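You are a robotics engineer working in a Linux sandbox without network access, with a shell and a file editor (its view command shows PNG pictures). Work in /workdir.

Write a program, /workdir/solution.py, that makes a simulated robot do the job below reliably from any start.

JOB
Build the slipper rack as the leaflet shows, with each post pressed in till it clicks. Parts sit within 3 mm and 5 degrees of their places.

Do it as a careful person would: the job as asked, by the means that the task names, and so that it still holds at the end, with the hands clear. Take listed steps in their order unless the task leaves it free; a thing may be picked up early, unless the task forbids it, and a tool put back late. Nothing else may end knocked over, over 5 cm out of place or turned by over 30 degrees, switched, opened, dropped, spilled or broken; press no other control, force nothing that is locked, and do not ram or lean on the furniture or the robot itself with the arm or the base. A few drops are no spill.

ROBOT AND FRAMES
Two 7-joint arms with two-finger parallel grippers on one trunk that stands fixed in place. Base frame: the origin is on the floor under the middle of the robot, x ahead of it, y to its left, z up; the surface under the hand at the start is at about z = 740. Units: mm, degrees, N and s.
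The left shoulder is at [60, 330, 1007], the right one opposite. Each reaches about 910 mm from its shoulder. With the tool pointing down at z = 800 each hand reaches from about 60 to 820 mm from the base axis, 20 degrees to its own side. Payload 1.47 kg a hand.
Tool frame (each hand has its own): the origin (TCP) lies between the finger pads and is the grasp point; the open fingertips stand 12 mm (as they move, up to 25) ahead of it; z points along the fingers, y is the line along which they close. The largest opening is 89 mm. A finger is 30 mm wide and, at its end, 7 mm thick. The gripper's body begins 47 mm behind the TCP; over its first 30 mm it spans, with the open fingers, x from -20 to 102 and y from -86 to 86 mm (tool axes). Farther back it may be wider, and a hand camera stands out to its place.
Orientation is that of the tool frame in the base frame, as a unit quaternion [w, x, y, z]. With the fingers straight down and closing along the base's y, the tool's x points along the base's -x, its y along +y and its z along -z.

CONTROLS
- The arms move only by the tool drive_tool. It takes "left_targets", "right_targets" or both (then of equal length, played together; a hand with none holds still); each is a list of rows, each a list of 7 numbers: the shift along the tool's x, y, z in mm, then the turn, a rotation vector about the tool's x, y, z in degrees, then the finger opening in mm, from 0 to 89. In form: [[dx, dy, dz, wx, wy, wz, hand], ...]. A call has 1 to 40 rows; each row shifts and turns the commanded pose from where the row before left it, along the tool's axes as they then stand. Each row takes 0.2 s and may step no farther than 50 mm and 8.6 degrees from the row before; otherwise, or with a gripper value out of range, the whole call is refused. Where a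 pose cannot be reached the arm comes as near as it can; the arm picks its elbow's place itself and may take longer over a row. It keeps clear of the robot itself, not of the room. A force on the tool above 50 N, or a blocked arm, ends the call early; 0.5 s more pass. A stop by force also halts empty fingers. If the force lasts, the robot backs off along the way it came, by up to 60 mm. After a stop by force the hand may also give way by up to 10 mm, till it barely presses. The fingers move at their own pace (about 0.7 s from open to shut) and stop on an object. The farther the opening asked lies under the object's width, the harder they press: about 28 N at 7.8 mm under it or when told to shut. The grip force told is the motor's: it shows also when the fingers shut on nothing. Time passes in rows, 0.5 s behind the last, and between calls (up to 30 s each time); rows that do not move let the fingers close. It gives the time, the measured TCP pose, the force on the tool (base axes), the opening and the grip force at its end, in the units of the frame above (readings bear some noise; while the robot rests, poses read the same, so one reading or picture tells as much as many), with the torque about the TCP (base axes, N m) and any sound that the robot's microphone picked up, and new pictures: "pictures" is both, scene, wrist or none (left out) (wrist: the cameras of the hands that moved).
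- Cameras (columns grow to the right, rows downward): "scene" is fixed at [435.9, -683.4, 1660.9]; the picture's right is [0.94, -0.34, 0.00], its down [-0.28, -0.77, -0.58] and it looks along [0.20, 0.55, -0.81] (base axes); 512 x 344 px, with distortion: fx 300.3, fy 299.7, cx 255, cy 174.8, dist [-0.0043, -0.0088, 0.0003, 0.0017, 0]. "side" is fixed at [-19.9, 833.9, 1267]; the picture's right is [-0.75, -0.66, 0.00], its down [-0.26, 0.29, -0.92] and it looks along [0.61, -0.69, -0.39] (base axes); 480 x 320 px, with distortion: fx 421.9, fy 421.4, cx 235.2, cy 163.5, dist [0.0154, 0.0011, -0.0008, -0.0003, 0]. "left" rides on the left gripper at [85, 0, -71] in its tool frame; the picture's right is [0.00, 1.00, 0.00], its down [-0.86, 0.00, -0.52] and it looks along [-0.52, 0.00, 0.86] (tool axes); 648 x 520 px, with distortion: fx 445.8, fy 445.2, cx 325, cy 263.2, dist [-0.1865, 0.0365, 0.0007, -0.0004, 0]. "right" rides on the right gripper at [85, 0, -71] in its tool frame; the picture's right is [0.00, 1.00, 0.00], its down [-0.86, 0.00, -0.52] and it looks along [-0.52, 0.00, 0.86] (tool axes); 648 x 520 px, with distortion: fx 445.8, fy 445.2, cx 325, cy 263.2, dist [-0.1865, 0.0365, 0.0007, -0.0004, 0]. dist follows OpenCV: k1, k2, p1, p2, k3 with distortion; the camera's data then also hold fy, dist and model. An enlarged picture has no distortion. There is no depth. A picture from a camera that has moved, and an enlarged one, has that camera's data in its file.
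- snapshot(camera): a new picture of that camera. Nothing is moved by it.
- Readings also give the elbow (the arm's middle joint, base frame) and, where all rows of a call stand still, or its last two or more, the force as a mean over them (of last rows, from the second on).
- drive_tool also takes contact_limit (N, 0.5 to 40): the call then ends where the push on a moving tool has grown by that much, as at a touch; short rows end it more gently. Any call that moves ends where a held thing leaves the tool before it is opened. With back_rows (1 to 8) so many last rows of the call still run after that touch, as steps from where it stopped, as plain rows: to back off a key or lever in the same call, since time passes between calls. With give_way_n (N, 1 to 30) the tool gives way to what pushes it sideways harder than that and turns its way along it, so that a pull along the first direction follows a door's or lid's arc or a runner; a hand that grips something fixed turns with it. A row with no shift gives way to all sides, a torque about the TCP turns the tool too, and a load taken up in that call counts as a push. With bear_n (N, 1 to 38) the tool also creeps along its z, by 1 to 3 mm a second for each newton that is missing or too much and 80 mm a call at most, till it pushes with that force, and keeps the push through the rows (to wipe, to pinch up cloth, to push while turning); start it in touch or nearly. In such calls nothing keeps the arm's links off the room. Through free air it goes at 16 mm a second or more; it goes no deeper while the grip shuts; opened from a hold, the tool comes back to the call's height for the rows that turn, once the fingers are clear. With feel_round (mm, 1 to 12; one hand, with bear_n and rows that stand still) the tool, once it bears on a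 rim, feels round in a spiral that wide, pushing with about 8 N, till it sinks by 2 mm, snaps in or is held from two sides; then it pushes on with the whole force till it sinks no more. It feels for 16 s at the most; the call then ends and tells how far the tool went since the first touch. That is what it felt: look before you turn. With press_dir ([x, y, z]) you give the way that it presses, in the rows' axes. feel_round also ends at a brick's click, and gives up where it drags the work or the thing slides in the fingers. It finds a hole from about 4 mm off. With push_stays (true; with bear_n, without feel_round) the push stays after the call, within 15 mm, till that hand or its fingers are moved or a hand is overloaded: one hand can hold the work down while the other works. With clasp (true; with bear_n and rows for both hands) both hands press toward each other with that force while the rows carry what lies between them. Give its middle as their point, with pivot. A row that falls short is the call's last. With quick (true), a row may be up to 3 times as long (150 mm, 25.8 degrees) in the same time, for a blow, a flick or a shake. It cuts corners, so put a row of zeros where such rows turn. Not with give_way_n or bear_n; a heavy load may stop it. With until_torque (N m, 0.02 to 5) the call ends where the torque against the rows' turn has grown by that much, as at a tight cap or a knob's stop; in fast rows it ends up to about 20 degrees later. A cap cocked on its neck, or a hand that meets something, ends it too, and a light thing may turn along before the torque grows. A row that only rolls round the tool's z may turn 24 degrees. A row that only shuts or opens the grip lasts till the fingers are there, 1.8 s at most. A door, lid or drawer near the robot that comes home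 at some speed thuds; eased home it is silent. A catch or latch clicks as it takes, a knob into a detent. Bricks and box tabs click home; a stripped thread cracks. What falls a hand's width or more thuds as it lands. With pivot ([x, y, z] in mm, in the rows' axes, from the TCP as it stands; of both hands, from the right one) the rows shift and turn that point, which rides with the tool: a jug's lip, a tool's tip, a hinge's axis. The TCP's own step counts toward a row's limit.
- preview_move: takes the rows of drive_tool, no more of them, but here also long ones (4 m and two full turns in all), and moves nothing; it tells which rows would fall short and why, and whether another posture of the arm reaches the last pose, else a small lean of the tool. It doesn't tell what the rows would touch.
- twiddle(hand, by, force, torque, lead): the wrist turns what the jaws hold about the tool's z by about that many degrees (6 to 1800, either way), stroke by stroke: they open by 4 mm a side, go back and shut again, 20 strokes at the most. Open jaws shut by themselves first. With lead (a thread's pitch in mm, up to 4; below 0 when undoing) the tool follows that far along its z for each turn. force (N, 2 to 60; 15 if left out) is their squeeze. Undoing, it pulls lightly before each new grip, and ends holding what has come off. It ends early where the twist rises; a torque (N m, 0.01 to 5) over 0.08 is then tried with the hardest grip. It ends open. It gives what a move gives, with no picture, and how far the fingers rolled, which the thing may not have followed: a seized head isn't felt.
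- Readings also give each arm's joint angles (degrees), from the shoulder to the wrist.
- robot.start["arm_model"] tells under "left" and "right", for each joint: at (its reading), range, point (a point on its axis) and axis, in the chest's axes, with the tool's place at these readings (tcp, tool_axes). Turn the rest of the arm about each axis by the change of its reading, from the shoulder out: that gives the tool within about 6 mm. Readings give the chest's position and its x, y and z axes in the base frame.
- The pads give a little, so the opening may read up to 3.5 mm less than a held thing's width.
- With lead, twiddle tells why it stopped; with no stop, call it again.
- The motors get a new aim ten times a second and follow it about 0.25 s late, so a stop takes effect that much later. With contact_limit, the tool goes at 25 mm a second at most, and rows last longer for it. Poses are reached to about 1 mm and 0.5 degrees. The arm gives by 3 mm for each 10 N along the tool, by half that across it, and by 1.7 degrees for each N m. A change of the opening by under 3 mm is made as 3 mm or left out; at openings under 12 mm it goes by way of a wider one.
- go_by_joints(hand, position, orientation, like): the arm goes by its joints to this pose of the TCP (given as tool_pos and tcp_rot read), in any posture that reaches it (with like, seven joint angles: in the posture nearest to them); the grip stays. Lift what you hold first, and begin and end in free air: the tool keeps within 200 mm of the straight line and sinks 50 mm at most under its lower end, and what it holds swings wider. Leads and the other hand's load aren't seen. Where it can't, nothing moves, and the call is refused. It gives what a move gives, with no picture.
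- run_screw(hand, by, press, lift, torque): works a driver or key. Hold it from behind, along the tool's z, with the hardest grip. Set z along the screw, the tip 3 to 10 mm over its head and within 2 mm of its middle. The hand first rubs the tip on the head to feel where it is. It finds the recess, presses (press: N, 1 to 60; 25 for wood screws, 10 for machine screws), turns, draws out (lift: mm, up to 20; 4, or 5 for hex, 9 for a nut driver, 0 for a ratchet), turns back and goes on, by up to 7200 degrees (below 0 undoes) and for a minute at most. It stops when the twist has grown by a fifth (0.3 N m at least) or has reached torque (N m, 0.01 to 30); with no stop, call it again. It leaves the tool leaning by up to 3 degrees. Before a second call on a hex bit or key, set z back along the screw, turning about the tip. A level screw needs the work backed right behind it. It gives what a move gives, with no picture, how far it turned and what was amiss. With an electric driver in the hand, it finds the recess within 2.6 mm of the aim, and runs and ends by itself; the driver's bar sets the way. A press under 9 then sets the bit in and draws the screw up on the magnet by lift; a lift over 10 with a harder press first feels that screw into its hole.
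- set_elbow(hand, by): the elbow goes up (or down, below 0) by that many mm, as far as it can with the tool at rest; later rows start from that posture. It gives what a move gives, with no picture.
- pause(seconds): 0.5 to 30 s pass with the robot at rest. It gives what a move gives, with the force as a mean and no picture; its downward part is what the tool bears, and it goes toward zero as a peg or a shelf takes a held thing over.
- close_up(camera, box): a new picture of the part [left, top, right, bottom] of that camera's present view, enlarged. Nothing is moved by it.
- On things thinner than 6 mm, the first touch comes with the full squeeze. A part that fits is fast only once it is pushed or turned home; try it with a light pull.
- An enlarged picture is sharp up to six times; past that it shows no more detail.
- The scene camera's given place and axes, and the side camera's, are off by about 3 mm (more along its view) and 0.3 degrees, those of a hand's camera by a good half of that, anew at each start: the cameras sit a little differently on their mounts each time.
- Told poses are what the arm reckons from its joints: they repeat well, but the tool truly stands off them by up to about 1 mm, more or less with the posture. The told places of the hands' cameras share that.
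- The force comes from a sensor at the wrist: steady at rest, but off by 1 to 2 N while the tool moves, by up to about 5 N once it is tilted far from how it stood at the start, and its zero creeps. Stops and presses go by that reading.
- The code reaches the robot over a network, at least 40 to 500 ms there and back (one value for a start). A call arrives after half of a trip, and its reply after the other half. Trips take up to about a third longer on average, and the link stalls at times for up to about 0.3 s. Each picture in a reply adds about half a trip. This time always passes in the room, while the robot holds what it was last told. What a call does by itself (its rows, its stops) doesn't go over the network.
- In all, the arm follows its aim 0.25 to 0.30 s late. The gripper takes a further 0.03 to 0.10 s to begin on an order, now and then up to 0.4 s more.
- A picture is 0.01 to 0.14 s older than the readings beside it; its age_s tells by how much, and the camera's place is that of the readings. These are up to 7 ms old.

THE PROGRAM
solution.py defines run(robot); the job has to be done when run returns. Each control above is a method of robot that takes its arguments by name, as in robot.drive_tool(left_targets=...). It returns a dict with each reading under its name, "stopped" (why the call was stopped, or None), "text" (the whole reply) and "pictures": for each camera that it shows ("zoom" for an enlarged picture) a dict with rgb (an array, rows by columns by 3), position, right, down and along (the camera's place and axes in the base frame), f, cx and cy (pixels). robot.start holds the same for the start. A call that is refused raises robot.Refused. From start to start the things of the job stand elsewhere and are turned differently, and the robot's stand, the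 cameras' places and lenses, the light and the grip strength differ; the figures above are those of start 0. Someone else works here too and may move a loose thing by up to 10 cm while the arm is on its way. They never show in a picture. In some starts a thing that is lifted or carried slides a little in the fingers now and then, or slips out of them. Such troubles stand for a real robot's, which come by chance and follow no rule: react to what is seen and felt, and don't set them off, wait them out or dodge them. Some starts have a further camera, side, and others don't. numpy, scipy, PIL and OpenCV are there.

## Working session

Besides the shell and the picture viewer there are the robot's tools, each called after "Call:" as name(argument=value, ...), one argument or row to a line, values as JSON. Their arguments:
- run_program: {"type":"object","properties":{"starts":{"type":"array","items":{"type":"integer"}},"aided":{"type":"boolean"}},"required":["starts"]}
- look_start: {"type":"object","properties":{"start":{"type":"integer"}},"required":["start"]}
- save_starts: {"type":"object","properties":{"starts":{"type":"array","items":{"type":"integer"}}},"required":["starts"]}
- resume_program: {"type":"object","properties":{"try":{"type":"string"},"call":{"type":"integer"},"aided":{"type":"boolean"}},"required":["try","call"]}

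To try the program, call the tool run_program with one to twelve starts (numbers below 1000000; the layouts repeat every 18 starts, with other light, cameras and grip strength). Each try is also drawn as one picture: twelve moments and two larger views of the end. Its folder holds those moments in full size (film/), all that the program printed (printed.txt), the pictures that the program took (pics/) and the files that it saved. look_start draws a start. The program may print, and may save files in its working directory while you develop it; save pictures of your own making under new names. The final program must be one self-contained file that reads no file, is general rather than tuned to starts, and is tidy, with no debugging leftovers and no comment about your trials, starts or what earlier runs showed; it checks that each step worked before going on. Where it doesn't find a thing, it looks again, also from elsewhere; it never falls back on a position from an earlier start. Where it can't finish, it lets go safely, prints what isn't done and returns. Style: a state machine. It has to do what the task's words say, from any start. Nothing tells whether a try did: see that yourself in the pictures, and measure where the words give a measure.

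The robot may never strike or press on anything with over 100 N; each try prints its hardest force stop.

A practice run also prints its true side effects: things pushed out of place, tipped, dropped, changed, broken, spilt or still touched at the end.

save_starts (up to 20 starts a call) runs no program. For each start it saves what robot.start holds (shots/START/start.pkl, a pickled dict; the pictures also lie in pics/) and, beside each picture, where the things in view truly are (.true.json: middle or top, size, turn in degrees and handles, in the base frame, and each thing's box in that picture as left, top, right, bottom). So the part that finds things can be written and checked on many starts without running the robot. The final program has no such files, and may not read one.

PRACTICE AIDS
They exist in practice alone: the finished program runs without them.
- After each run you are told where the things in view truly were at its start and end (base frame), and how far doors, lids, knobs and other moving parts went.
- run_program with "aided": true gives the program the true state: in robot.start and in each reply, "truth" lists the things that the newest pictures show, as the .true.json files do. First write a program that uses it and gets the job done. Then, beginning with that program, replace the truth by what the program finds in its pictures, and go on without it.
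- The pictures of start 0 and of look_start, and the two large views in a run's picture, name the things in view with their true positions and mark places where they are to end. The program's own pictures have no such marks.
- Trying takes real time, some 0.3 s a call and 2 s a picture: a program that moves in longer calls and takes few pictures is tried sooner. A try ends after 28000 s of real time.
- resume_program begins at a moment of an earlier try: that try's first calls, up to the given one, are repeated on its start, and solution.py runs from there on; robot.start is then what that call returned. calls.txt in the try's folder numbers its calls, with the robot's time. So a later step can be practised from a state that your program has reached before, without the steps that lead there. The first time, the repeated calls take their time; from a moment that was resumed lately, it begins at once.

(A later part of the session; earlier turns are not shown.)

```bash
cd /workdir; cat src/c_vision.py
```

```text
# ---------------------------------------------------------------------------------------------
# Seeing
# ---------------------------------------------------------------------------------------------

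CAMERA_MOUNT = Pose((85, 0, -71), turn(31.16 * -Y) @ turn(90 * Z))
CAMERA_SLANT = 31.0

# For each colour: weights for red, green and blue, the table being (1, 1, 1), and the weighted
# sum above which a pixel has the colour.
COLOURS = {"black": ((-0.33, -0.34, -0.33), -0.48),
           "teal": ((-1.0, 0.95, -0.27), -0.13),
           "pink": ((0.5, -1.0, 0.5), 0.14),
           "wood": ((1.0, 0.0, -1.0), 0.16),
           "steel": ((-0.5, -0.5, 1.0), 0.07),
           "cap": ((-0.3, -0.5, 1.0), 0.26)}


def colour_excess(image, colour):
    """How much each pixel has of a colour; above 0 where it has that colour."""
    weights, threshold = COLOURS[colour]
    return image @ np.float32(weights) - np.float32(threshold)


def tint(colours):
    return np.log(colours[..., [0, 2]] / colours[..., 1:2])


def table_colour(rgb, usual):
    """The table's colour in a picture. Without a usual colour for this camera, the table must fill most of it."""
    pixels = cv2.blur(rgb.astype(np.float32), (5, 5))[::4, ::4].reshape(-1, 3) + 1
    light = pixels.mean(1)
    pixels = pixels[light > 0.7 * np.percentile(light, 90)]
    if usual is None:
        usual = np.median(pixels, axis=0)
    alike = length(tint(pixels) - tint(usual)) < 0.07
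    return np.median(pixels[alike], axis=0) if alike.sum() > 200 else usual


def sample(image, pixels):
    pixels = pixels.astype(np.float32)
    flat = pixels.reshape(-1, 2)
    width = 1024
    padded = np.zeros((-(-len(flat) // width) * width, 2), np.float32)
    padded[:len(flat)] = flat
    values = cv2.remap(image, padded.reshape(-1, width, 2), None, cv2.INTER_LINEAR, borderMode=cv2.BORDER_REPLICATE)
    return values.reshape(len(padded), -1)[:len(flat)].reshape(pixels.shape[:-1] + image.shape[2:])


class Calibration:
    """How a hand's camera sits off its told place, and how the hand is tilted against its told pose."""

    def __init__(self, change=np.zeros(8)):
        self.mount = CAMERA_MOUNT @ Pose().changed(change[:6])
        self.tilt = turn(np.r_[change[6:8], 0])

    def true(self, told):
        return Pose(told.p, self.tilt @ told.R)

    def told(self, true):
        return Pose(true.p, self.tilt.T @ true.R)


class View:
    """A hand camera's picture, with the hand's pose and what the fingers hide of it."""

    def __init__(self, picture, calibration, opening, usual_colour):
        axes = np.array([picture[key] for key in ("right", "down", "along")], float).T
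        self.told = Pose(picture["position"], squared(axes)) @ CAMERA_MOUNT.inverse()
        self.calibrate(calibration)
        self.focal = np.array([picture["f"], picture.get("fy", picture["f"])])
        self.centre = np.array([picture["cx"], picture["cy"]])
        self.distortion = np.array(picture.get("dist", np.zeros(5)), float)
        self.rgb = picture["rgb"]
        self.size = np.array(self.rgb.shape[1::-1])
        self.table_colour = table_colour(self.rgb, usual_colour)
        self.image = self.rgb.astype(np.float32) / self.table_colour.astype(np.float32)
        self.hidden = np.zeros(self.rgb.shape[:2], np.float32)
        self.channels = {}
        for solid in fingers(opening):
            self.cover(self.tool @ solid.pose @ grid(*([-h - 1.5, h + 1.5] for h in solid.half)))

    def calibrate(self, calibration):
        self.tool = calibration.true(self.told)
        self.camera = self.tool @ calibration.mount

    def project(self, points, camera=None):
        local = (camera or self.camera).inverse() @ points
        x, y = np.clip(np.moveaxis(local[..., :2] / np.maximum(local[..., 2:], 1e-3), -1, 0), -1.6, 1.6)
        k1, k2, p1, p2, k3 = self.distortion
        r2 = x * x + y * y
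        gain = 1 + r2 * (k1 + r2 * (k2 + r2 * k3))
        bent = np.stack([x * gain + 2 * p1 * x * y + p2 * (r2 + 2 * x * x),
                         y * gain + p1 * (r2 + 2 * y * y) + 2 * p2 * x * y], -1)
        return bent * self.focal + self.centre

    def rays(self, pixels):
        matrix = np.array([[self.focal[0], 0, self.centre[0]], [0, self.focal[1], self.centre[1]], [0, 0, 1]])
        flat = cv2.undistortPointsIter(np.array(pixels, float).reshape(-1, 1, 2), matrix, self.distortion,
                                       None, None, (cv2.TERM_CRITERIA_COUNT, 12, 0)).reshape(-1, 2)
        return unit(np.c_[flat, np.ones(len(flat))]) @ self.camera.R.T

    def cover(self, points, margin=0):
        hull = cv2.convexHull(self.project(points).astype(np.int32))
        cv2.fillConvexPoly(self.hidden, hull, 1)
        if margin:
            cv2.polylines(self.hidden, [hull], True, 1, 2 * margin)

    def without(self, bodies, margin=3):
        """The same view, with the bodies blanked out by so many pixels around them."""
        view = copy.copy(self)
        view.hidden = self.hidden.copy()
        for body in bodies:
            for solid in body.shape.solids:
                view.cover(body.pose @ solid.skin(40.0), margin)
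        return view

    def shows(self, pixels, margin=3):
        inside = ((pixels >= margin) & (pixels < self.size - 1 - margin)).all(-1)
        return inside & (sample(self.hidden, pixels) < 0.01)

    def unblocked(self, points, blockers):
        """Which points no body stands in front of."""
        rays, free = unit(points - self.camera.p), np.ones(len(points), bool)
        for body in blockers:
            free &= body.entry(self.camera.p, rays) > length(points - self.camera.p) - 2.0
        return free

    def channel(self, colour):
        if colour not in self.channels:
            self.channels[colour] = colour_excess(self.image, colour)
        return self.channels[colour]

    def outline(self, body, colour, blockers):
        """Visible points on the outline of a body's solids of one colour, with outward normals in the picture."""
        solids = [solid for solid in body.shape.solids if solid.colour == colour]
        eye = body.pose.inverse() @ self.camera.p
        spacing = np.clip(3.0 * length(eye) / self.focal[0], 0.8, 3.0)
        points, tangents = (np.vstack(part) for part in zip(*(solid.edges(eye, spacing) for solid in solids)))
        pixels = self.project(body.pose @ points)
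        along = self.project(body.pose @ (points + 0.05 * tangents)) - pixels
        keep = self.shows(pixels) & (length(along) > 1e-4)
        points, pixels, normals = points[keep], pixels[keep], unit(along[keep])[:, ::-1] * (1, -1)
        if not len(points):
            return points, pixels, normals

        def covered(offset):
            rays = self.rays(pixels + offset * normals) @ body.pose.R
            return np.isfinite(np.min([solid.entry(eye, rays) for solid in solids], axis=0))

        ahead, behind = covered(0.3), covered(-0.3)
        normals = normals * np.where(ahead, -1, 1)[:, None]
        keep = (ahead != behind) & ~covered(3.0) & self.shows(pixels + 4 * normals, 0)
        points, pixels, normals = points[keep], pixels[keep], normals[keep]
        keep = self.unblocked(body.pose @ points, [body, *blockers])
        return points[keep], pixels[keep], normals[keep]

    def nearest_edges(self, colour, pixels, normals, reach):
        """How far along each normal the colour ends, and whether it clearly does so."""
        steps = np.arange(-reach - 2, reach + 2.01, 0.5)
        path = pixels[:, None] + steps[:, None] * normals[:, None]
        profile = cv2.GaussianBlur(sample(self.channel(colour), path), (5, 1), 1.0)
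        inner, outer = profile[:, :-8], profile[:, 8:]
        drop = profile[:, 2:-6] - profile[:, 6:-2]
        fitting = (inner > -0.02) & (outer < 0.6 * inner + 0.02) & self.shows(path[:, 8:], 0)
        best = np.argmax(drop * fitting * (1 - 0.4 * (steps[4:-4] / reach) ** 2), axis=1)
        best = np.clip(best, 1, drop.shape[1] - 2)
        rows = np.arange(len(best))
        before, peak, after = (drop[rows, best + k] for k in (-1, 0, 1))
        fraction = np.clip(0.5 * (before - after) / np.minimum(before - 2 * peak + after, -1e-6), -1, 1)
        return steps[4:-4][best] + 0.5 * fraction, fitting[rows, best] & (peak > 0.035)


class Edges:
    """A body's outline in one view, matched to the picture's edges."""

    def __init__(self, view, body, colour, blockers, reach):
        self.view = view
        points, pixels, normals = view.outline(body, colour, blockers)
        self.expected = len(points)
        offsets, found = np.zeros(0), np.zeros(0, bool)
        if self.expected:
            offsets, found = view.nearest_edges(colour, pixels, normals, reach)
        self.points, self.normals = body.pose @ points[found], normals[found]
        self.pixels = pixels[found] + offsets[found, None] * self.normals
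        self.doubt = np.hypot(0.65, 0.15 * view.focal[0] / length(self.points - view.camera.p))

    def misses(self, motion, bloom=0.0, camera=None):
        """How far the edges lie off the outline once the body has moved so, as a multiple of their doubt."""
        outside = ((self.pixels - self.view.project(motion @ self.points, camera)) * self.normals).sum(1)
        return (outside - bloom) / self.doubt


def presence(views, body, colour, blockers):
    """The share of a body's outline that shows where it should, in the view that shows the most of it."""
    edges = [Edges(view, body, colour, blockers, 4) for view in views]
    return max(len(edge.points) / max(edge.expected, 12) for edge in edges)


def solve(misses, spreads, first, worth):
    """The change that makes the misses least, given how far each of its numbers may be off (0: not at all).

    Neighbouring edges err together, so all of them count only as much as `worth` independent ones.
    """
    spreads = np.array(spreads, float)
    free = spreads > 0

    def expand(scaled):
        change = np.zeros(len(spreads))
        change[free] = scaled * spreads[free]
        return change

    def cost(scaled):
        miss = misses(expand(scaled))
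        weight = min(1.0, worth / max(1, len(miss)))
        return np.r_[np.sign(miss) * np.sqrt(weight * np.log1p((miss / cost.scale) ** 2)), scaled]

    scaled = first[free] / spreads[free]
    for cost.scale in (4.0, 1.0):
        scaled = least_squares(cost, scaled, method="lm", max_nfev=40 * len(scaled)).x
    return expand(scaled)


class Fit:
    """The pose at which a rigid group of bodies matches the views best.

    The bodies stand where they are thought to be, and so does `frame`, which rides with them. `spreads` tells
    how far they may be shifted and turned from there, along and about the frame's axes.
    """

    def __init__(self, views, bodies, colours, frame, spreads, blockers=(), reach=10):
        def motion(change):
            return frame @ Pose().changed(change[:6]) @ frame.inverse()

        def misses(change):
            further = motion(change) @ self.motion.inverse()
            return np.concatenate([edge.misses(further, change[6]) for edge in self.edges])

        frame = Pose(frame.p, squared(frame.R))
        self.motion, self.change = Pose(), np.zeros(7)
        for search in (reach, reach / 2 + 1, 4, 3):
            moved = [body.moved(self.motion) for body in bodies]
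            self.edges = [Edges(view, body, colour, [*moved, *blockers], search)
                          for view in views for body in moved for colour in colours if colour in body.shape.colours]
            self.change = solve(misses, [*spreads, 0.4], self.change, 60)
            self.matched = int((np.abs(misses(self.change)) < 1.8).sum())
            self.motion = motion(self.change)
        self.pose = self.motion @ frame
        self.share = self.matched / max(1, sum(edge.expected for edge in self.edges))

    def good(self, share=0.6, matched=40):
        return self.share >= share and self.matched >= matched


def calibrate(views, base):
    """A hand's calibration from several views of the base, and the share of the edges that it explains."""
    def base_at(change):
        return base.changed(np.r_[change[8:10], 0, 0, 0, change[10]])

    def misses(change):
        trial, motion = Calibration(change), base_at(change) @ pose.inverse()
        return np.concatenate([edge.misses(motion, change[11], trial.true(edge.view.told) @ trial.mount)
                               for edge in edges])

    change = np.zeros(12)
    for search in (14, 8, 6, 4, 3):
        pose = base_at(change)
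        for view in views:
            view.calibrate(Calibration(change))
        edges = [Edges(view, Body(BASE, pose), "black", (), search) for view in views]
        change = solve(misses, [1, 1, 1, 0.1, 0.1, 0.1, 0.2, 0.2, 5, 5, 2, 0.2], change, 2000)
    return Calibration(change), (np.abs(misses(change)) < 2.2).sum() / max(1, sum(edge.expected for edge in edges))
```

```bash
cd /workdir; cat src/d_finding.py
```

```text
# ---------------------------------------------------------------------------------------------
# Finding things on the table
# ---------------------------------------------------------------------------------------------

CELL = 2.0
MAP_X, MAP_Y = np.arange(260, 1100, CELL), np.arange(-720, 880, CELL)
MAP_CORNER = np.array([MAP_X[0], MAP_Y[0]])
FLAT = (6, 6, 0, 0, 0, 3)       # spreads for a thing that rests on the table


def disc(radius):
    size = 2 * int(radius / CELL) + 1
    return cv2.getStructuringElement(cv2.MORPH_ELLIPSE, (size, size))


def opened(mask, radius):
    return cv2.morphologyEx(mask.astype(np.uint8), cv2.MORPH_OPEN, disc(radius)) > 0


def largest_patch(mask):
    count, labels, stats, _ = cv2.connectedComponentsWithStats(mask.astype(np.uint8))
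    if count < 2:
        return np.zeros(mask.shape, bool)
    return labels == 1 + np.argmax(stats[1:, cv2.CC_STAT_AREA])


def cells_of(points):
    return (points[..., 1::-1] - MAP_CORNER[::-1]) / CELL


def footprint(bodies, margin):
    mask = np.zeros((len(MAP_X), len(MAP_Y)), np.uint8)
    for body in bodies:
        cv2.fillConvexPoly(mask, cv2.convexHull(cells_of(body.skin()).round().astype(np.int32)), 1)
    return cv2.dilate(mask, disc(margin)) > 0


def room_in(mask):
    """For each cell, how far the mask reaches around it."""
    return cv2.distanceTransform(mask.astype(np.uint8), cv2.DIST_L2, 5) * CELL


class TopView:
    """Views laid onto a level plane at some height over the table, as if seen from straight above."""

    def __init__(self, views, height):
        points = grid(MAP_X, MAP_Y, [TABLE_Z + height])
        total, weights = np.zeros((len(points), 3), np.float32), np.zeros(len(points), np.float32)
        for view in views:
            pixels = view.project(points)
            steepness = unit(view.camera.p - points)[:, 2]
            weight = (view.shows(pixels) * steepness ** 30).astype(np.float32)
            total += sample(view.image, pixels) * weight[:, None]
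            weights += weight
        size = (len(MAP_X), len(MAP_Y))
        self.seen = (weights > 1e-12).reshape(size)
        self.image = (total / np.maximum(weights, 1e-12)[:, None]).reshape(*size, 3)

    def coloured(self, colour):
        if colour == "teal":        # its edges are told by their darkness too, but its patches by their hue alone
            return self.seen & (self.image @ np.float32([-1, 0.5, 0.5]) > 0.16)
        return self.seen & (colour_excess(self.image, colour) > 0)

    def bare(self):
        """Where the table top itself shows."""
        image = np.log(cv2.blur(self.image, (3, 3)) + 1e-3)
        tint = length(image[..., [0, 2]] - image[..., 1:2])
        even = cv2.morphologyEx(image[..., 1], cv2.MORPH_GRADIENT, disc(4)) < 0.12
        return largest_patch(opened((tint < 0.09) & (image[..., 1] > -0.4) & even, 6))

    def table(self):
        """The table top, with what stands on it."""
        bare, hull = self.bare().astype(np.uint8), np.zeros(self.seen.shape, np.uint8)
        if bare.any():
            cv2.fillConvexPoly(hull, cv2.convexHull(cv2.findNonZero(bare)), 1)
        hull = cv2.dilate(hull, disc(6)) > 0
        return hull & self.short_of_edge(hull, 180) & self.short_of_edge(hull, 90)

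    def short_of_edge(self, hull, heading):
        """The cells short of the first long, straight edge towards a heading; the floor may look like the table."""
        image = np.log(cv2.blur(self.image, (3, 3)) + 0.05)
        step = length(cv2.morphologyEx(image, cv2.MORPH_GRADIENT, disc(2))) > 0.06
        cells = (cv2.dilate(hull.astype(np.uint8), disc(14)) > 0) & (room_in(self.seen) > 8)
        if not (hull.any() and cells.any()):
            return hull
        points = grid(MAP_X, MAP_Y, [0]).reshape(*hull.shape, 3)
        points -= points[hull].mean(0)
        edges = []
        for slant in np.arange(-6, 6.1, 0.5):
            lines = np.maximum(0, points[cells] @ direction(heading + slant) / CELL).astype(int)
            stepped, counts = np.bincount(lines, step[cells]), np.bincount(lines)
            shares = stepped / np.maximum(counts, 200)
            edges += [(line * CELL, shares[line], slant) for line in np.flatnonzero(shares > 0.8) if line * CELL > 150]
        if not edges:
            return hull
        first = min(edges)[0]
        distance, _, slant = max((edge for edge in edges if edge[0] < first + 10), key=lambda edge: edge[1])
        return points @ direction(heading + slant) < distance

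    def matches(self, body, colour, within, count, least):
        """Turned and shifted copies of a body at the origin that cover its colour best, the best first."""
        solids = [solid for solid in body.shape.solids if solid.colour == colour]
        skin = body.pose @ np.vstack([solid.skin(9.0) for solid in solids])
        half = int(length(skin[:, :2]).max() / CELL) + 8
        steps = np.arange(-half, half + 1) * CELL
        points = body.pose.inverse() @ grid(steps, steps, [skin[:, 2].mean()])
        distance = np.min([solid.distance(points) for solid in solids], axis=0).reshape(len(steps), -1)
        inside, ring = distance < 0, (distance > 5) & (distance < 13)
        template = (inside / inside.sum() - ring / ring.sum()).astype(np.float32)
        mask = (self.coloured(colour) & within).astype(np.float32)
        yaws = np.arange(0, 180, 3.0)
        scores = np.array([cv2.filter2D(mask, -1, cv2.warpAffine(
            template, cv2.getRotationMatrix2D((half, half), yaw, 1), template.shape), borderType=cv2.BORDER_CONSTANT)
            for yaw in yaws])
        best, found = scores.max(0), []
        while len(found) < count and best.max() > least:
            row, column = np.unravel_index(best.argmax(), best.shape)
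            place = level((MAP_X[row], MAP_Y[column], 0), yaws[scores[:, row, column].argmax()])
            found.append(body.moved(place))
            best[footprint(found[-1:], 14)] = 0
        return found


def notch_contrast(views, pose):
    """Above 0 where a side piece's notches open towards its +y, below 0 where they open the other way."""
    contrast = 0.0
    for view, side, notch in itertools.product(views, SIGNS, NOTCHES):
        row = grid(notch + np.array([-12, -3, 0, 3, 12]), [side * 6.2], [BAR_HEIGHT])
        pixels = view.project(pose @ row)
        if view.shows(pixels).all():
            colours = np.log(sample(view.image, pixels) + 0.05)
            step = length(colours[1:4] - (colours[0] + colours[4]) / 2).mean()
            contrast += side * min(step, 0.5) / length(pose.p - view.camera.p) ** 2
    return contrast


def facing_right_way(views, pose):
    return pose if notch_contrast(views, pose) > 0 else pose @ level((0, 0, 0), 180)


def by_its_end(view, rod):
    """A rod's pose, shifted along the rod to where its shine ends at the end that is nearer to the camera."""
    side = np.sign((rod.inverse() @ view.camera.p)[0])
    steps, angles = np.arange(-20, 20.1, 0.25), np.radians(np.arange(-50, 51, 10))
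    points = np.array([[(side * (ROD_HALF - 0.8 + step), ROD_RADIUS * np.sin(angle), ROD_RADIUS * np.cos(angle))
                        for angle in angles] for step in steps])
    shine = sample(view.channel("steel"), view.project(rod @ points)).mean(1)
    drop = shine[:-6] - shine[6:]
    if drop.max() < 0.06:
        raise Trouble("the rod's end is not to be seen")
    return rod @ Pose((side * steps[3:-3][drop.argmax()], 0, 0))


def best_views(views, point):
    """The view that looks most steeply onto a point, as a list."""
    showing = [view for view in views if view.shows(view.project(point + grid([-40, 40], [-40, 40], [0]))).all()]
    return sorted(showing or views, key=lambda view: -unit(view.camera.p - point)[2])[:1]


def find(views, top, shape, colour, within, count, least):
    """Up to so many bodies of a shape that stand on the table."""
    found = top.matches(Body(shape, level((0, 0, TABLE_Z))), colour, within, count, least)
    for body in found:
        near = best_views(views, body.pose.p)
        body.pose = Fit(near, [body], [colour], body.pose, FLAT, reach=8).pose
        if shape in SIDE_PIECES:
            body.pose = facing_right_way(near, body.pose)
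    return found


def is_taken(view, body, table):
    """Whether a view shows some part where a body is to stand."""
    top = TopView([view], 14)
    parts = np.any([top.coloured(colour) for colour in ("teal", "pink", "black")], axis=0)
    return (opened(parts, 4) & footprint([body], 10) & (room_in(table) > 14)).sum() * CELL ** 2 > 60


def find_leaflet(views, table, known):
    """Steps around the leaflet, the large thing on the table that is no part of the kit and leans away."""
    strange = table & ~footprint(known, 20)
    tops = [TopView([view], 0) for view in views]
    strange &= np.any([top.seen for top in tops], axis=0) & ~np.any([top.bare() for top in tops], axis=0)
    patch = np.argwhere(largest_patch(opened(strange, 30))) * CELL + MAP_CORNER
    if len(patch) * CELL ** 2 < 8000:
        return []
    foot, steps = patch[:, 0].min(), []
    for step in range(4):
        ys = patch[patch[:, 0] < foot + 30 * step + 60, 1]
        steps.append(Box((foot + 30 * step, foot + 200), (ys.min(), ys.max()), (68 * step, 68 * (step + 1))))
    return [Body(Shape("leaflet", steps), Pose(TABLE_Z * Z))]
```

```bash
cd /workdir; cat src/e_arm.py
```

```text
# ---------------------------------------------------------------------------------------------
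# The arms
# ---------------------------------------------------------------------------------------------

TOOL_LENGTH, WRIST_OFFSET, FOREARM, ARM_LENGTH = 247.0, 76.0, 351.0, 648.0
MOST_TWIST = 145.0      # of the hand, from the heading at which its camera is farthest from the shoulder
OPEN, SHUT = 89.0, 0.0
ROWS_IN_CALL = 40


class Trouble(Exception):
    """A step did not go as it should."""


def hand_frame(heading, pitch=0.0, roll=0.0):
    """Fingers down, camera towards the heading; with pitch, the fingers point towards the heading too."""
    return turn(heading * Z) @ turn(-pitch * Y) @ turn(roll * X) @ np.diag([1.0, -1.0, -1.0])


def heading_and_lean(frame):
    lean = turn_onto(-Z, frame[:, 2])
    return bearing((turn(-lean) @ frame)[:, 0]), lean


def backed_off(pose, distance):
    return pose @ Pose((0, 0, -distance))


def eye_at(point, heading=0.0):
    """The hand's pose at which its camera looks straight down from a point."""
    frame = hand_frame(heading, CAMERA_SLANT)
    return Pose(point - frame @ CAMERA_MOUNT.p, frame)


class Arm:
    def __init__(self, robot, side):
        self.robot, self.side = robot, side
        self.sign = 1 if side == "left" else -1
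        self.shoulder = np.array([60.0, 330.0 * self.sign, 1007.0])
        self.calibration = Calibration()
        self.grip = OPEN        # the opening asked for
        self.held = None        # the held part, in the tool's frame
        self.clicked = False
        self.table_colour = None
        self.read(robot.start)

    # What the arm can reach

    def wrist(self, points, axes):
        flange = points - TOOL_LENGTH * axes
        back = self.shoulder - flange
        return flange + WRIST_OFFSET * unit(back - axes * (back * axes).sum(-1, keepdims=True))

    def slack(self, points, axes):
        """How much farther the arm could stretch with the TCP at these points and the fingers along these axes."""
        return ARM_LENGTH - length(self.wrist(points, axes) - self.shoulder)

    def outward(self, point):
        return bearing(point - self.shoulder)

    def twist(self, pose):
        return wrap(heading_and_lean(pose.R)[0] - self.outward(backed_off(pose, TOOL_LENGTH / 2).p))

    def strain(self, pose):
        """How awkward it is to work at a pose and a little above it; infinite where it cannot be done."""
        slack, twist = self.slack(pose.p + np.outer([0, 40], Z), pose.R[:, 2]).min(), abs(self.twist(pose))
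        if slack < 10 or twist > MOST_TWIST:
            return np.inf
        return max(0, 40 - slack) * 0.7 + max(0, twist - 100) * 0.2 + twist * 0.02 + angle_between(pose.R[:, 2], -Z)

    def wrist_bend(self, pose):
        """The least angle between forearm and fingers while the hand leans over into a pose, with the elbow up."""
        bends = []
        for share in (0.4, 0.6, 0.8, 1.0):
            axis = turn(share * turn_onto(-Z, pose.R[:, 2])) @ -Z
            reach = self.wrist(pose.p, axis) - self.shoulder
            cosine = (FOREARM ** 2 + reach @ reach - (ARM_LENGTH - FOREARM) ** 2) / (2 * FOREARM * length(reach))
            forearm = turn(np.degrees(np.arccos(min(1, cosine))) * unit(np.cross(Z, reach))) @ reach
            bends.append(angle_between(forearm, axis))
        return min(bends)

    def within_reach(self, pose):
        inward = -direction(self.outward(pose.p))
        for pull in range(0, 400, 5):
            if self.slack(pose.p + pull * inward, pose.R[:, 2]) > 10:
                break
        return pose.shifted(pull * inward)

    def clearance(self, pose, opening, obstacles, held=None):
        """The least gap between the arm at a pose, with what it holds, and the table or the obstacles' points."""
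        hand, local = hand_shape(opening), pose.inverse() @ obstacles
        gaps = [40.0, (pose @ hand.skin)[:, 2].min() - TABLE_Z + 5]
        near = local[(np.abs(local - (25, 0, -130)) < (125, 135, 195)).all(1)]
        if len(near):
            gaps.append(hand.distance(near).min())
        wrist = self.wrist(pose.p, pose.R[:, 2])
        high = obstacles[obstacles[:, 2] > min(wrist[2], self.shoulder[2]) - 100]
        if len(high):
            elbow = (wrist + self.shoulder) / 2 + 60 * Z
            gaps.append(Cylinder(wrist, elbow, 1).distance(high).min() - 60)
        if held:
            skin = held.skin()
            near = local[((local > skin.min(0) - 30) & (local < skin.max(0) + 30)).all(1)]
            gaps.append((pose @ skin)[:, 2].min() - TABLE_Z + 5)
            if len(near):
                gaps.append(held.distance(near).min())
        return min(gaps)

    # Talking to the robot

    def read(self, reply):
        w, x, y, z = reply[f"{self.side}_tcp_rot"]
        self.told = Pose(reply[f"{self.side}_tool_pos"], Rotation.from_quat([x, y, z, w]).as_matrix())
        self.force = np.array(reply[f"{self.side}_contact_force"], float)
        self.opening = reply[f"{self.side}_gripper_width"]
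        joints = reply[f"{self.side}_joint angles"]
        self.winding, self.wrist_angle = abs(joints[2]), self.sign * joints[6]
        self.stopped = reply.get("stopped")
        heard = [line for line in reply.get("text", "").splitlines() if "heard" in line]
        self.clicked |= any("snap" in line or "click" in line for line in heard)

    @property
    def pose(self):
        return self.calibration.true(self.told)

    def call(self, steps, **options):
        rows = [[*map(float, step), self.grip] for step in steps]
        return self.order(self.robot.drive_tool, **{f"{self.side}_targets": rows}, **options)

    def order(self, control, **arguments):
        try:
            reply = control(**arguments)
        except self.robot.Refused as refusal:
            raise Trouble(f"the robot refused a move ({refusal})") from None
        self.read(reply)
        if self.held and self.opening < GRIPS[self.held.shape][2] - 5:
            name, self.held = self.held.shape.name, None
            raise Trouble(f"the {name} slipped out of the fingers")
        return reply

    def rest(self, rows=2, **options):
        return self.call(np.zeros((rows, 6)), **options)

    def set_grip(self, opening):
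        self.grip = float(opening)
        self.rest(1)

    def look(self):
        picture = self.rest(pictures="wrist")["pictures"][self.side]
        view = View(picture, self.calibration, round(self.opening), self.table_colour)
        self.told = view.told
        if self.table_colour is None:
            self.table_colour = view.table_colour
        return view

    def look_from(self, pose, bodies, opening=None):
        """Takes a picture from a pose, or from as far above it as the bodies demand."""
        obstacles, width = skins(bodies), round(self.opening if opening is None else opening)
        for height in range(0, 300, 15):
            eye = self.within_reach(pose.shifted(height * Z))
            if self.clearance(eye, width, obstacles, self.held) > 4:
                break
        self.travel(eye, bodies, opening)
        return self.look()

    # Moving

    def trace(self, corners, step=32.0):
        """Poses along straight lines from the present pose, turning the way that keeps the wrist off its limit."""
        def state(pose, near):
            heading, lean = heading_and_lean(pose.R)
            twist = self.twist(pose)
            return np.r_[pose.p, lean, self.outward(pose.p) + wrap(heading - twist - self.outward(pose.p))
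                         + near + wrap(twist - near)]

        poses, last = [], state(self.pose, self.wrist_angle)
        for index, corner in enumerate(corners):
            unturned = index == 0 and length(turn_vector(corner.R @ self.pose.R.T)) < 5
            new = state(corner, self.wrist_angle if unturned else 0)
            count = int(np.ceil(max(length(new[:3] - last[:3]) / step, length(new[3:] - last[3:]) / 7, 1e-6)))
            for now in np.linspace(last, new, count + 1)[1:]:
                poses.append(Pose(now[:3], turn(now[3:6]) @ hand_frame(now[6])))
            last = new
        return poses

    def follow(self, poses, settle=0, **options):
        """Drives through the poses; tells whether nothing stopped it."""
        told = [self.told, *map(self.calibration.told, poses)]
        steps = [a.inverse() @ b for a, b in zip(told, told[1:])]
        steps = [np.r_[step.p, turn_vector(step.R)] for step in steps] + [np.zeros(6)] * settle
        for first in range(0, len(steps), ROWS_IN_CALL):
            self.call(steps[first:first + ROWS_IN_CALL], **options)
            if self.stopped:
                return False
        return True

    def slide(self, *corners, step=16.0):
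        """Moves in straight lines through free air."""
        if not self.follow(self.trace(corners, step), settle=1):
            raise Trouble(f"the {self.side} hand was stopped on its way")

    def rise(self, height):
        self.slide(self.within_reach(self.pose.shifted(height * Z)))

    def feel(self, goal, limit, step=2.0):
        """Moves slowly to the goal, or until the push against the hand has grown by the limit."""
        return self.follow(self.trace([goal], step), contact_limit=limit)

    def bear(self, force, rows):
        """Pushes straight down with a force, giving way to all sides."""
        self.rest(rows, bear_n=force, give_way_n=1.5, press_dir=[*map(float, -Z @ self.told.R)])

    def wiggle(self, shift):
        """Shifts to and fro, keeping up its push."""
        self.call(np.outer([1, 0, 0, -1, -1, 0, 0, 1, 0], np.r_[shift @ self.told.R, 0, 0, 0]))

    def travel(self, goal, bodies, opening=None):
        if self.winding > 90:
            self.park(bodies)
        self.grip = self.grip if opening is None else float(opening)
        self.cross(goal, bodies)

    def cross(self, goal, bodies):
        """Goes up, across and down to the goal, as low as keeps the arm well clear of the bodies."""
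        obstacles, width = skins(bodies), round(self.opening if self.held else max(self.opening, self.grip))

        def gap(poses):
            return min(self.clearance(pose, width, obstacles, self.held) for pose in poses)

        start, routes = self.pose, []
        at_ends = min(gap([start, goal]), 10) - 1
        for height in max(start.p[2], goal.p[2]) + np.array([0, 25, 50, 80, 110, 150, 200, 260, 330]):
            up, over = (self.within_reach(pose.shifted((height - pose.p[2]) * Z)) for pose in (start, goal))
            poses = self.trace([up, over, goal])
            across = [pose for pose in poses if pose.p[2] > height - 1]
            routes.append((min(gap(across) - 20, gap(poses) - at_ends), poses))
            if routes[-1][0] >= 0:
                break
        shortfall, poses = max(routes, key=lambda route: route[0])
        if shortfall < 0 and gap(poses) < min(at_ends, 2):
            raise Trouble(f"the {self.side} hand has no free way")
        if not self.follow(poses, settle=1):
            raise Trouble(f"the {self.side} hand was stopped on its way")
        for _ in range(2):
            if length(self.pose.p - goal.p) > 1.5 or length(turn_vector(self.pose.R @ goal.R.T)) > 0.6:
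                self.slide(goal)
        if length(self.pose.p - goal.p) > 8:
            raise Trouble(f"the {self.side} hand cannot get to its goal")

    def park(self, bodies):
        """Goes aside. The upper arm stands upright there, so it can unwind while the hand stays where it is."""
        goal = Pose((480, 540 * self.sign, 1060), hand_frame(25 * self.sign))
        if length(self.pose.p - goal.p) > 20 or self.winding > 45:
            self.cross(goal, bodies)
        if self.winding > 45:
            x, y, z, w = map(float, Rotation.from_matrix(goal.R).as_quat())
            self.order(self.robot.go_by_joints, hand=self.side, position=goal.p.tolist(), orientation=[w, x, y, z],
                       like=[-25.0, 10.0, 0.0, 100.0, 0.0, 75.0, 0.0])
```

```bash
cd /workdir; cat src/f_planning.py
```

```text
# ---------------------------------------------------------------------------------------------
# Planning
# ---------------------------------------------------------------------------------------------

def open_for(shape):
    """The fingers' opening on the way to a part and away from it."""
    return {POST: 32, TEAL: 32, PINK: 32}.get(shape, 29)


def stands(part):
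    return part.pose.R[2, 2] > 0.9


def clear_of_table(pose, opening):
    """The pose, backed off along the fingers as far as their tips need."""
    tips = pose @ grid([-15, 15], [-opening / 2 - 7, opening / 2 + 7], [fingertip_reach(opening)])
    return backed_off(pose, max(0, TABLE_Z + 2.5 - tips[:, 2].min()) / -pose.R[2, 2])


def grasps(part, roughly=True):
    """The hand's poses for taking a part, each with the pose that the part then has in the hand.

    The fingers turn a long part about its length until it lies roughly flat between them, so they may come at
    a roll where that is good enough.
    """
    point, depth, _ = GRIPS[part.shape]
    point, along = part.pose @ point, part.pose.R[:, 2 if part.shape is POST else 0]
    headings, pitches, rolls = bearing(along) + np.array([0, 180]), (0, 10, -10, 20, 30), (0, 12, -12, 22, -22, 32, -32)
    if part.shape is POST and stands(part):
        headings, pitches, rolls = range(0, 360, 15), (0, 10, 20, 30), (0,)
    elif part.shape is BASE or not roughly:
        rolls = (0,)
    for heading, pitch, roll in itertools.product(headings, pitches, rolls):
        rolled = clear_of_table(backed_off(Pose(point, hand_frame(heading, pitch, roll)), depth), open_for(part.shape))
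        square = backed_off(Pose(point, hand_frame(heading, pitch)), length(rolled.p - point))
        yield rolled, square.inverse() @ part.pose


def alike(shape, pose):
    """The poses in which a part looks the same as in this one."""
    step = {POST: 20, ROD: 180, BASE: 180}.get(shape, 360)
    return [pose @ level((0, 0, 0), yaw) for yaw in range(0, 360, step)]


class Move:
    """How an arm takes a part to a goal. With a place, the goal is given in the base's frame."""

    def __init__(self, arm, part, grasp, hold, goal):
        self.arm, self.part, self.hold, self.goal = arm, part, hold, goal
        self.grasp = part.pose.inverse() @ grasp
        self.home = part.pose
        self.place = None
        self.tries = 0
        self.returns = 0


def grasp_gap(arm, part, grasp, obstacles):
    return min(arm.clearance(backed_off(grasp, back), open_for(part.shape), obstacles) for back in (0, 25))


def can_take(arm, part, bodies):
    obstacles = skins(bodies)
    return any(arm.strain(grasp) < 28 and grasp_gap(arm, part, grasp, obstacles) > 5 for grasp, _ in grasps(part))


def can_release(arm, held, goal, obstacles):
    hand = goal @ held.pose.inverse()
    return arm.strain(hand) < np.inf and arm.clearance(hand, open_for(held.shape), obstacles) > 1.5


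def plan_move(arm, part, goals, others, roughly=True):
    """The least awkward way to take a part to one of the goals without touching the others, or None."""
    before, after = skins([part, *others]), skins(others)
    options = []
    for grasp, hold in grasps(part, roughly):
        strain = arm.strain(grasp)
        if strain < np.inf:
            options.append((strain, grasp, hold))
    best, least = None, np.inf
    for strain, grasp, hold in sorted(options, key=lambda option: option[0]):
        if strain > least:
            break
        gap = grasp_gap(arm, part, grasp, before)
        if gap < 1.5:
            continue
        strain += 4 * max(0, 6 - gap)
        releases = [(arm.strain(goal @ hold.inverse()), goal) for goal in goals]
        for more, goal in sorted(releases, key=lambda release: release[0]):
            if strain + more >= least:
                break
            if arm.clearance(goal @ hold.inverse(), open_for(part.shape), after) > 3:
                best, least = Move(arm, part, grasp, hold, goal), strain + more
    return best


def plan_press(arm, part, bodies):
    """The pose at which the shut fingertips just touch the top of a part."""
    top, obstacles = part.pose @ (0, 0, TOPS[part.shape]), skins(body for body in bodies if body is not part)
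    headings = [heading_and_lean(arm.pose.R)[0]]
    if part.shape is POST:
        headings += list(arm.outward(top) + np.arange(-90, 91, 30))
    poses = []
    for heading, pitch in itertools.product(headings, (0, 10, 20, 30, -10)):
        frame = hand_frame(heading, pitch)
        poses.append(Pose(top - frame @ (-15 * np.sign(pitch), 0, fingertip_reach(SHUT)), frame))
    for pose in sorted(poses, key=arm.strain):
        if arm.strain(pose) < np.inf and arm.clearance(pose.shifted(4 * Z), SHUT, obstacles) > 1:
            return pose
    raise Trouble(f"the top of the {part.shape.name} is out of reach")


def room_at(room, points):
    return sample(room, cells_of(points))


def least_effort(arm, points, along, pitches):
    """How awkward it is to work at the points, with the fingers pitched outward along these directions."""
    outward = unit((points - arm.shoulder) * (1, 1, 0))
    along = outward if along is None else along * np.sign((along * outward).sum(-1, keepdims=True))
    efforts = []
    for pitch in np.radians(pitches):
        slack = arm.slack(points, np.sin(pitch) * along - np.cos(pitch) * Z)
        efforts.append(np.degrees(pitch) + np.maximum(0, 40 - slack) + 20 * np.maximum(0, 18 - slack))
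    return np.min(efforts, axis=0)


def choose_site(left, right, table, base, fixed, loose):
    """A place for the base where the arms reach the whole rack and the fewest loose parts are in the way."""
    sites = np.vstack([[*base.pose.p[:2], base.pose.yaw], grid(np.arange(420, 700, 8), np.arange(-150, 350, 8),
                                                               np.arange(0, 180, 6))])
    along = direction(sites[:, 2])
    across = np.cross(Z, along)

    def at(x, y, height=0.0):
        return np.c_[sites[:, :2], np.full(len(sites), TABLE_Z + height)] + x * along + y * across

    top = STEPS[-1][0].pose.p[2] + 50
    cost = sum(0.5 * least_effort(left, at(x, y, top - 15), None, (0, 10, 20)) for x, y in CORNERS)
    cost += sum(least_effort(left, at(s * HALF_LENGTH, 0, top), across, (0, 10)) for s in SIGNS)
    cost += sum(0.3 * least_effort(right, at(0, y, top), along, (0, 10, 20)) for y in NOTCHES)
    rim = np.stack([at(x, y) for x in span(HALF_LENGTH, 30) for y in span(HALF_WIDTH, 30)])
    cost += 20 * np.maximum(0, 29 - room_at(room_in(table), rim).min(0))
    room = room_at(room_in(~footprint(fixed, 0)), rim).min(0)
    cost += 20 * np.maximum(0, 38 - room) + 0.4 * np.maximum(0, 75 - room)
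    for part in loose:
        room = room_at(room_in(~footprint([part], 0)), rim).min(0)
        cost += 14 * (room < 36) + 6 * (room < 70)
    cost[0] -= 8
    x, y, yaw = sites[np.argmin(cost)]
    return level((x, y, TABLE_Z), yaw)


def spare_spots(arm, table, taken, site):
    """Free spots far from the site for a long part, lying across the arm so that it can be taken from either end."""
    spots = grid(np.arange(380, 720, 10), np.arange(-100, 800, 10), [TABLE_Z], np.arange(45, 136, 15))
    middles, slants = spots[:, :3], spots[:, 3]
    yaws = bearing((middles - arm.shoulder).T) + slants
    free = room_in(table & ~footprint(taken, 0))
    room = np.min([room_at(free, middles + x * direction(yaws)) + 0.1 * abs(x) for x in (-80, -40, 0, 40, 80)], axis=0)
    worth = np.minimum(room, 46) + 0.06 * length(middles - site.p) - 0.12 * np.abs(slants - 90)
    worth[(room < 34) | (arm.slack(middles + 100 * Z, -Z) < 30)] = -np.inf
    poses = []
    while len(poses) < 8 and worth.max() > -np.inf:
        best = worth.argmax()
        poses.append(level(middles[best], yaws[best]))
        worth[length(middles - middles[best]) < 30] = -np.inf
    return poses
```

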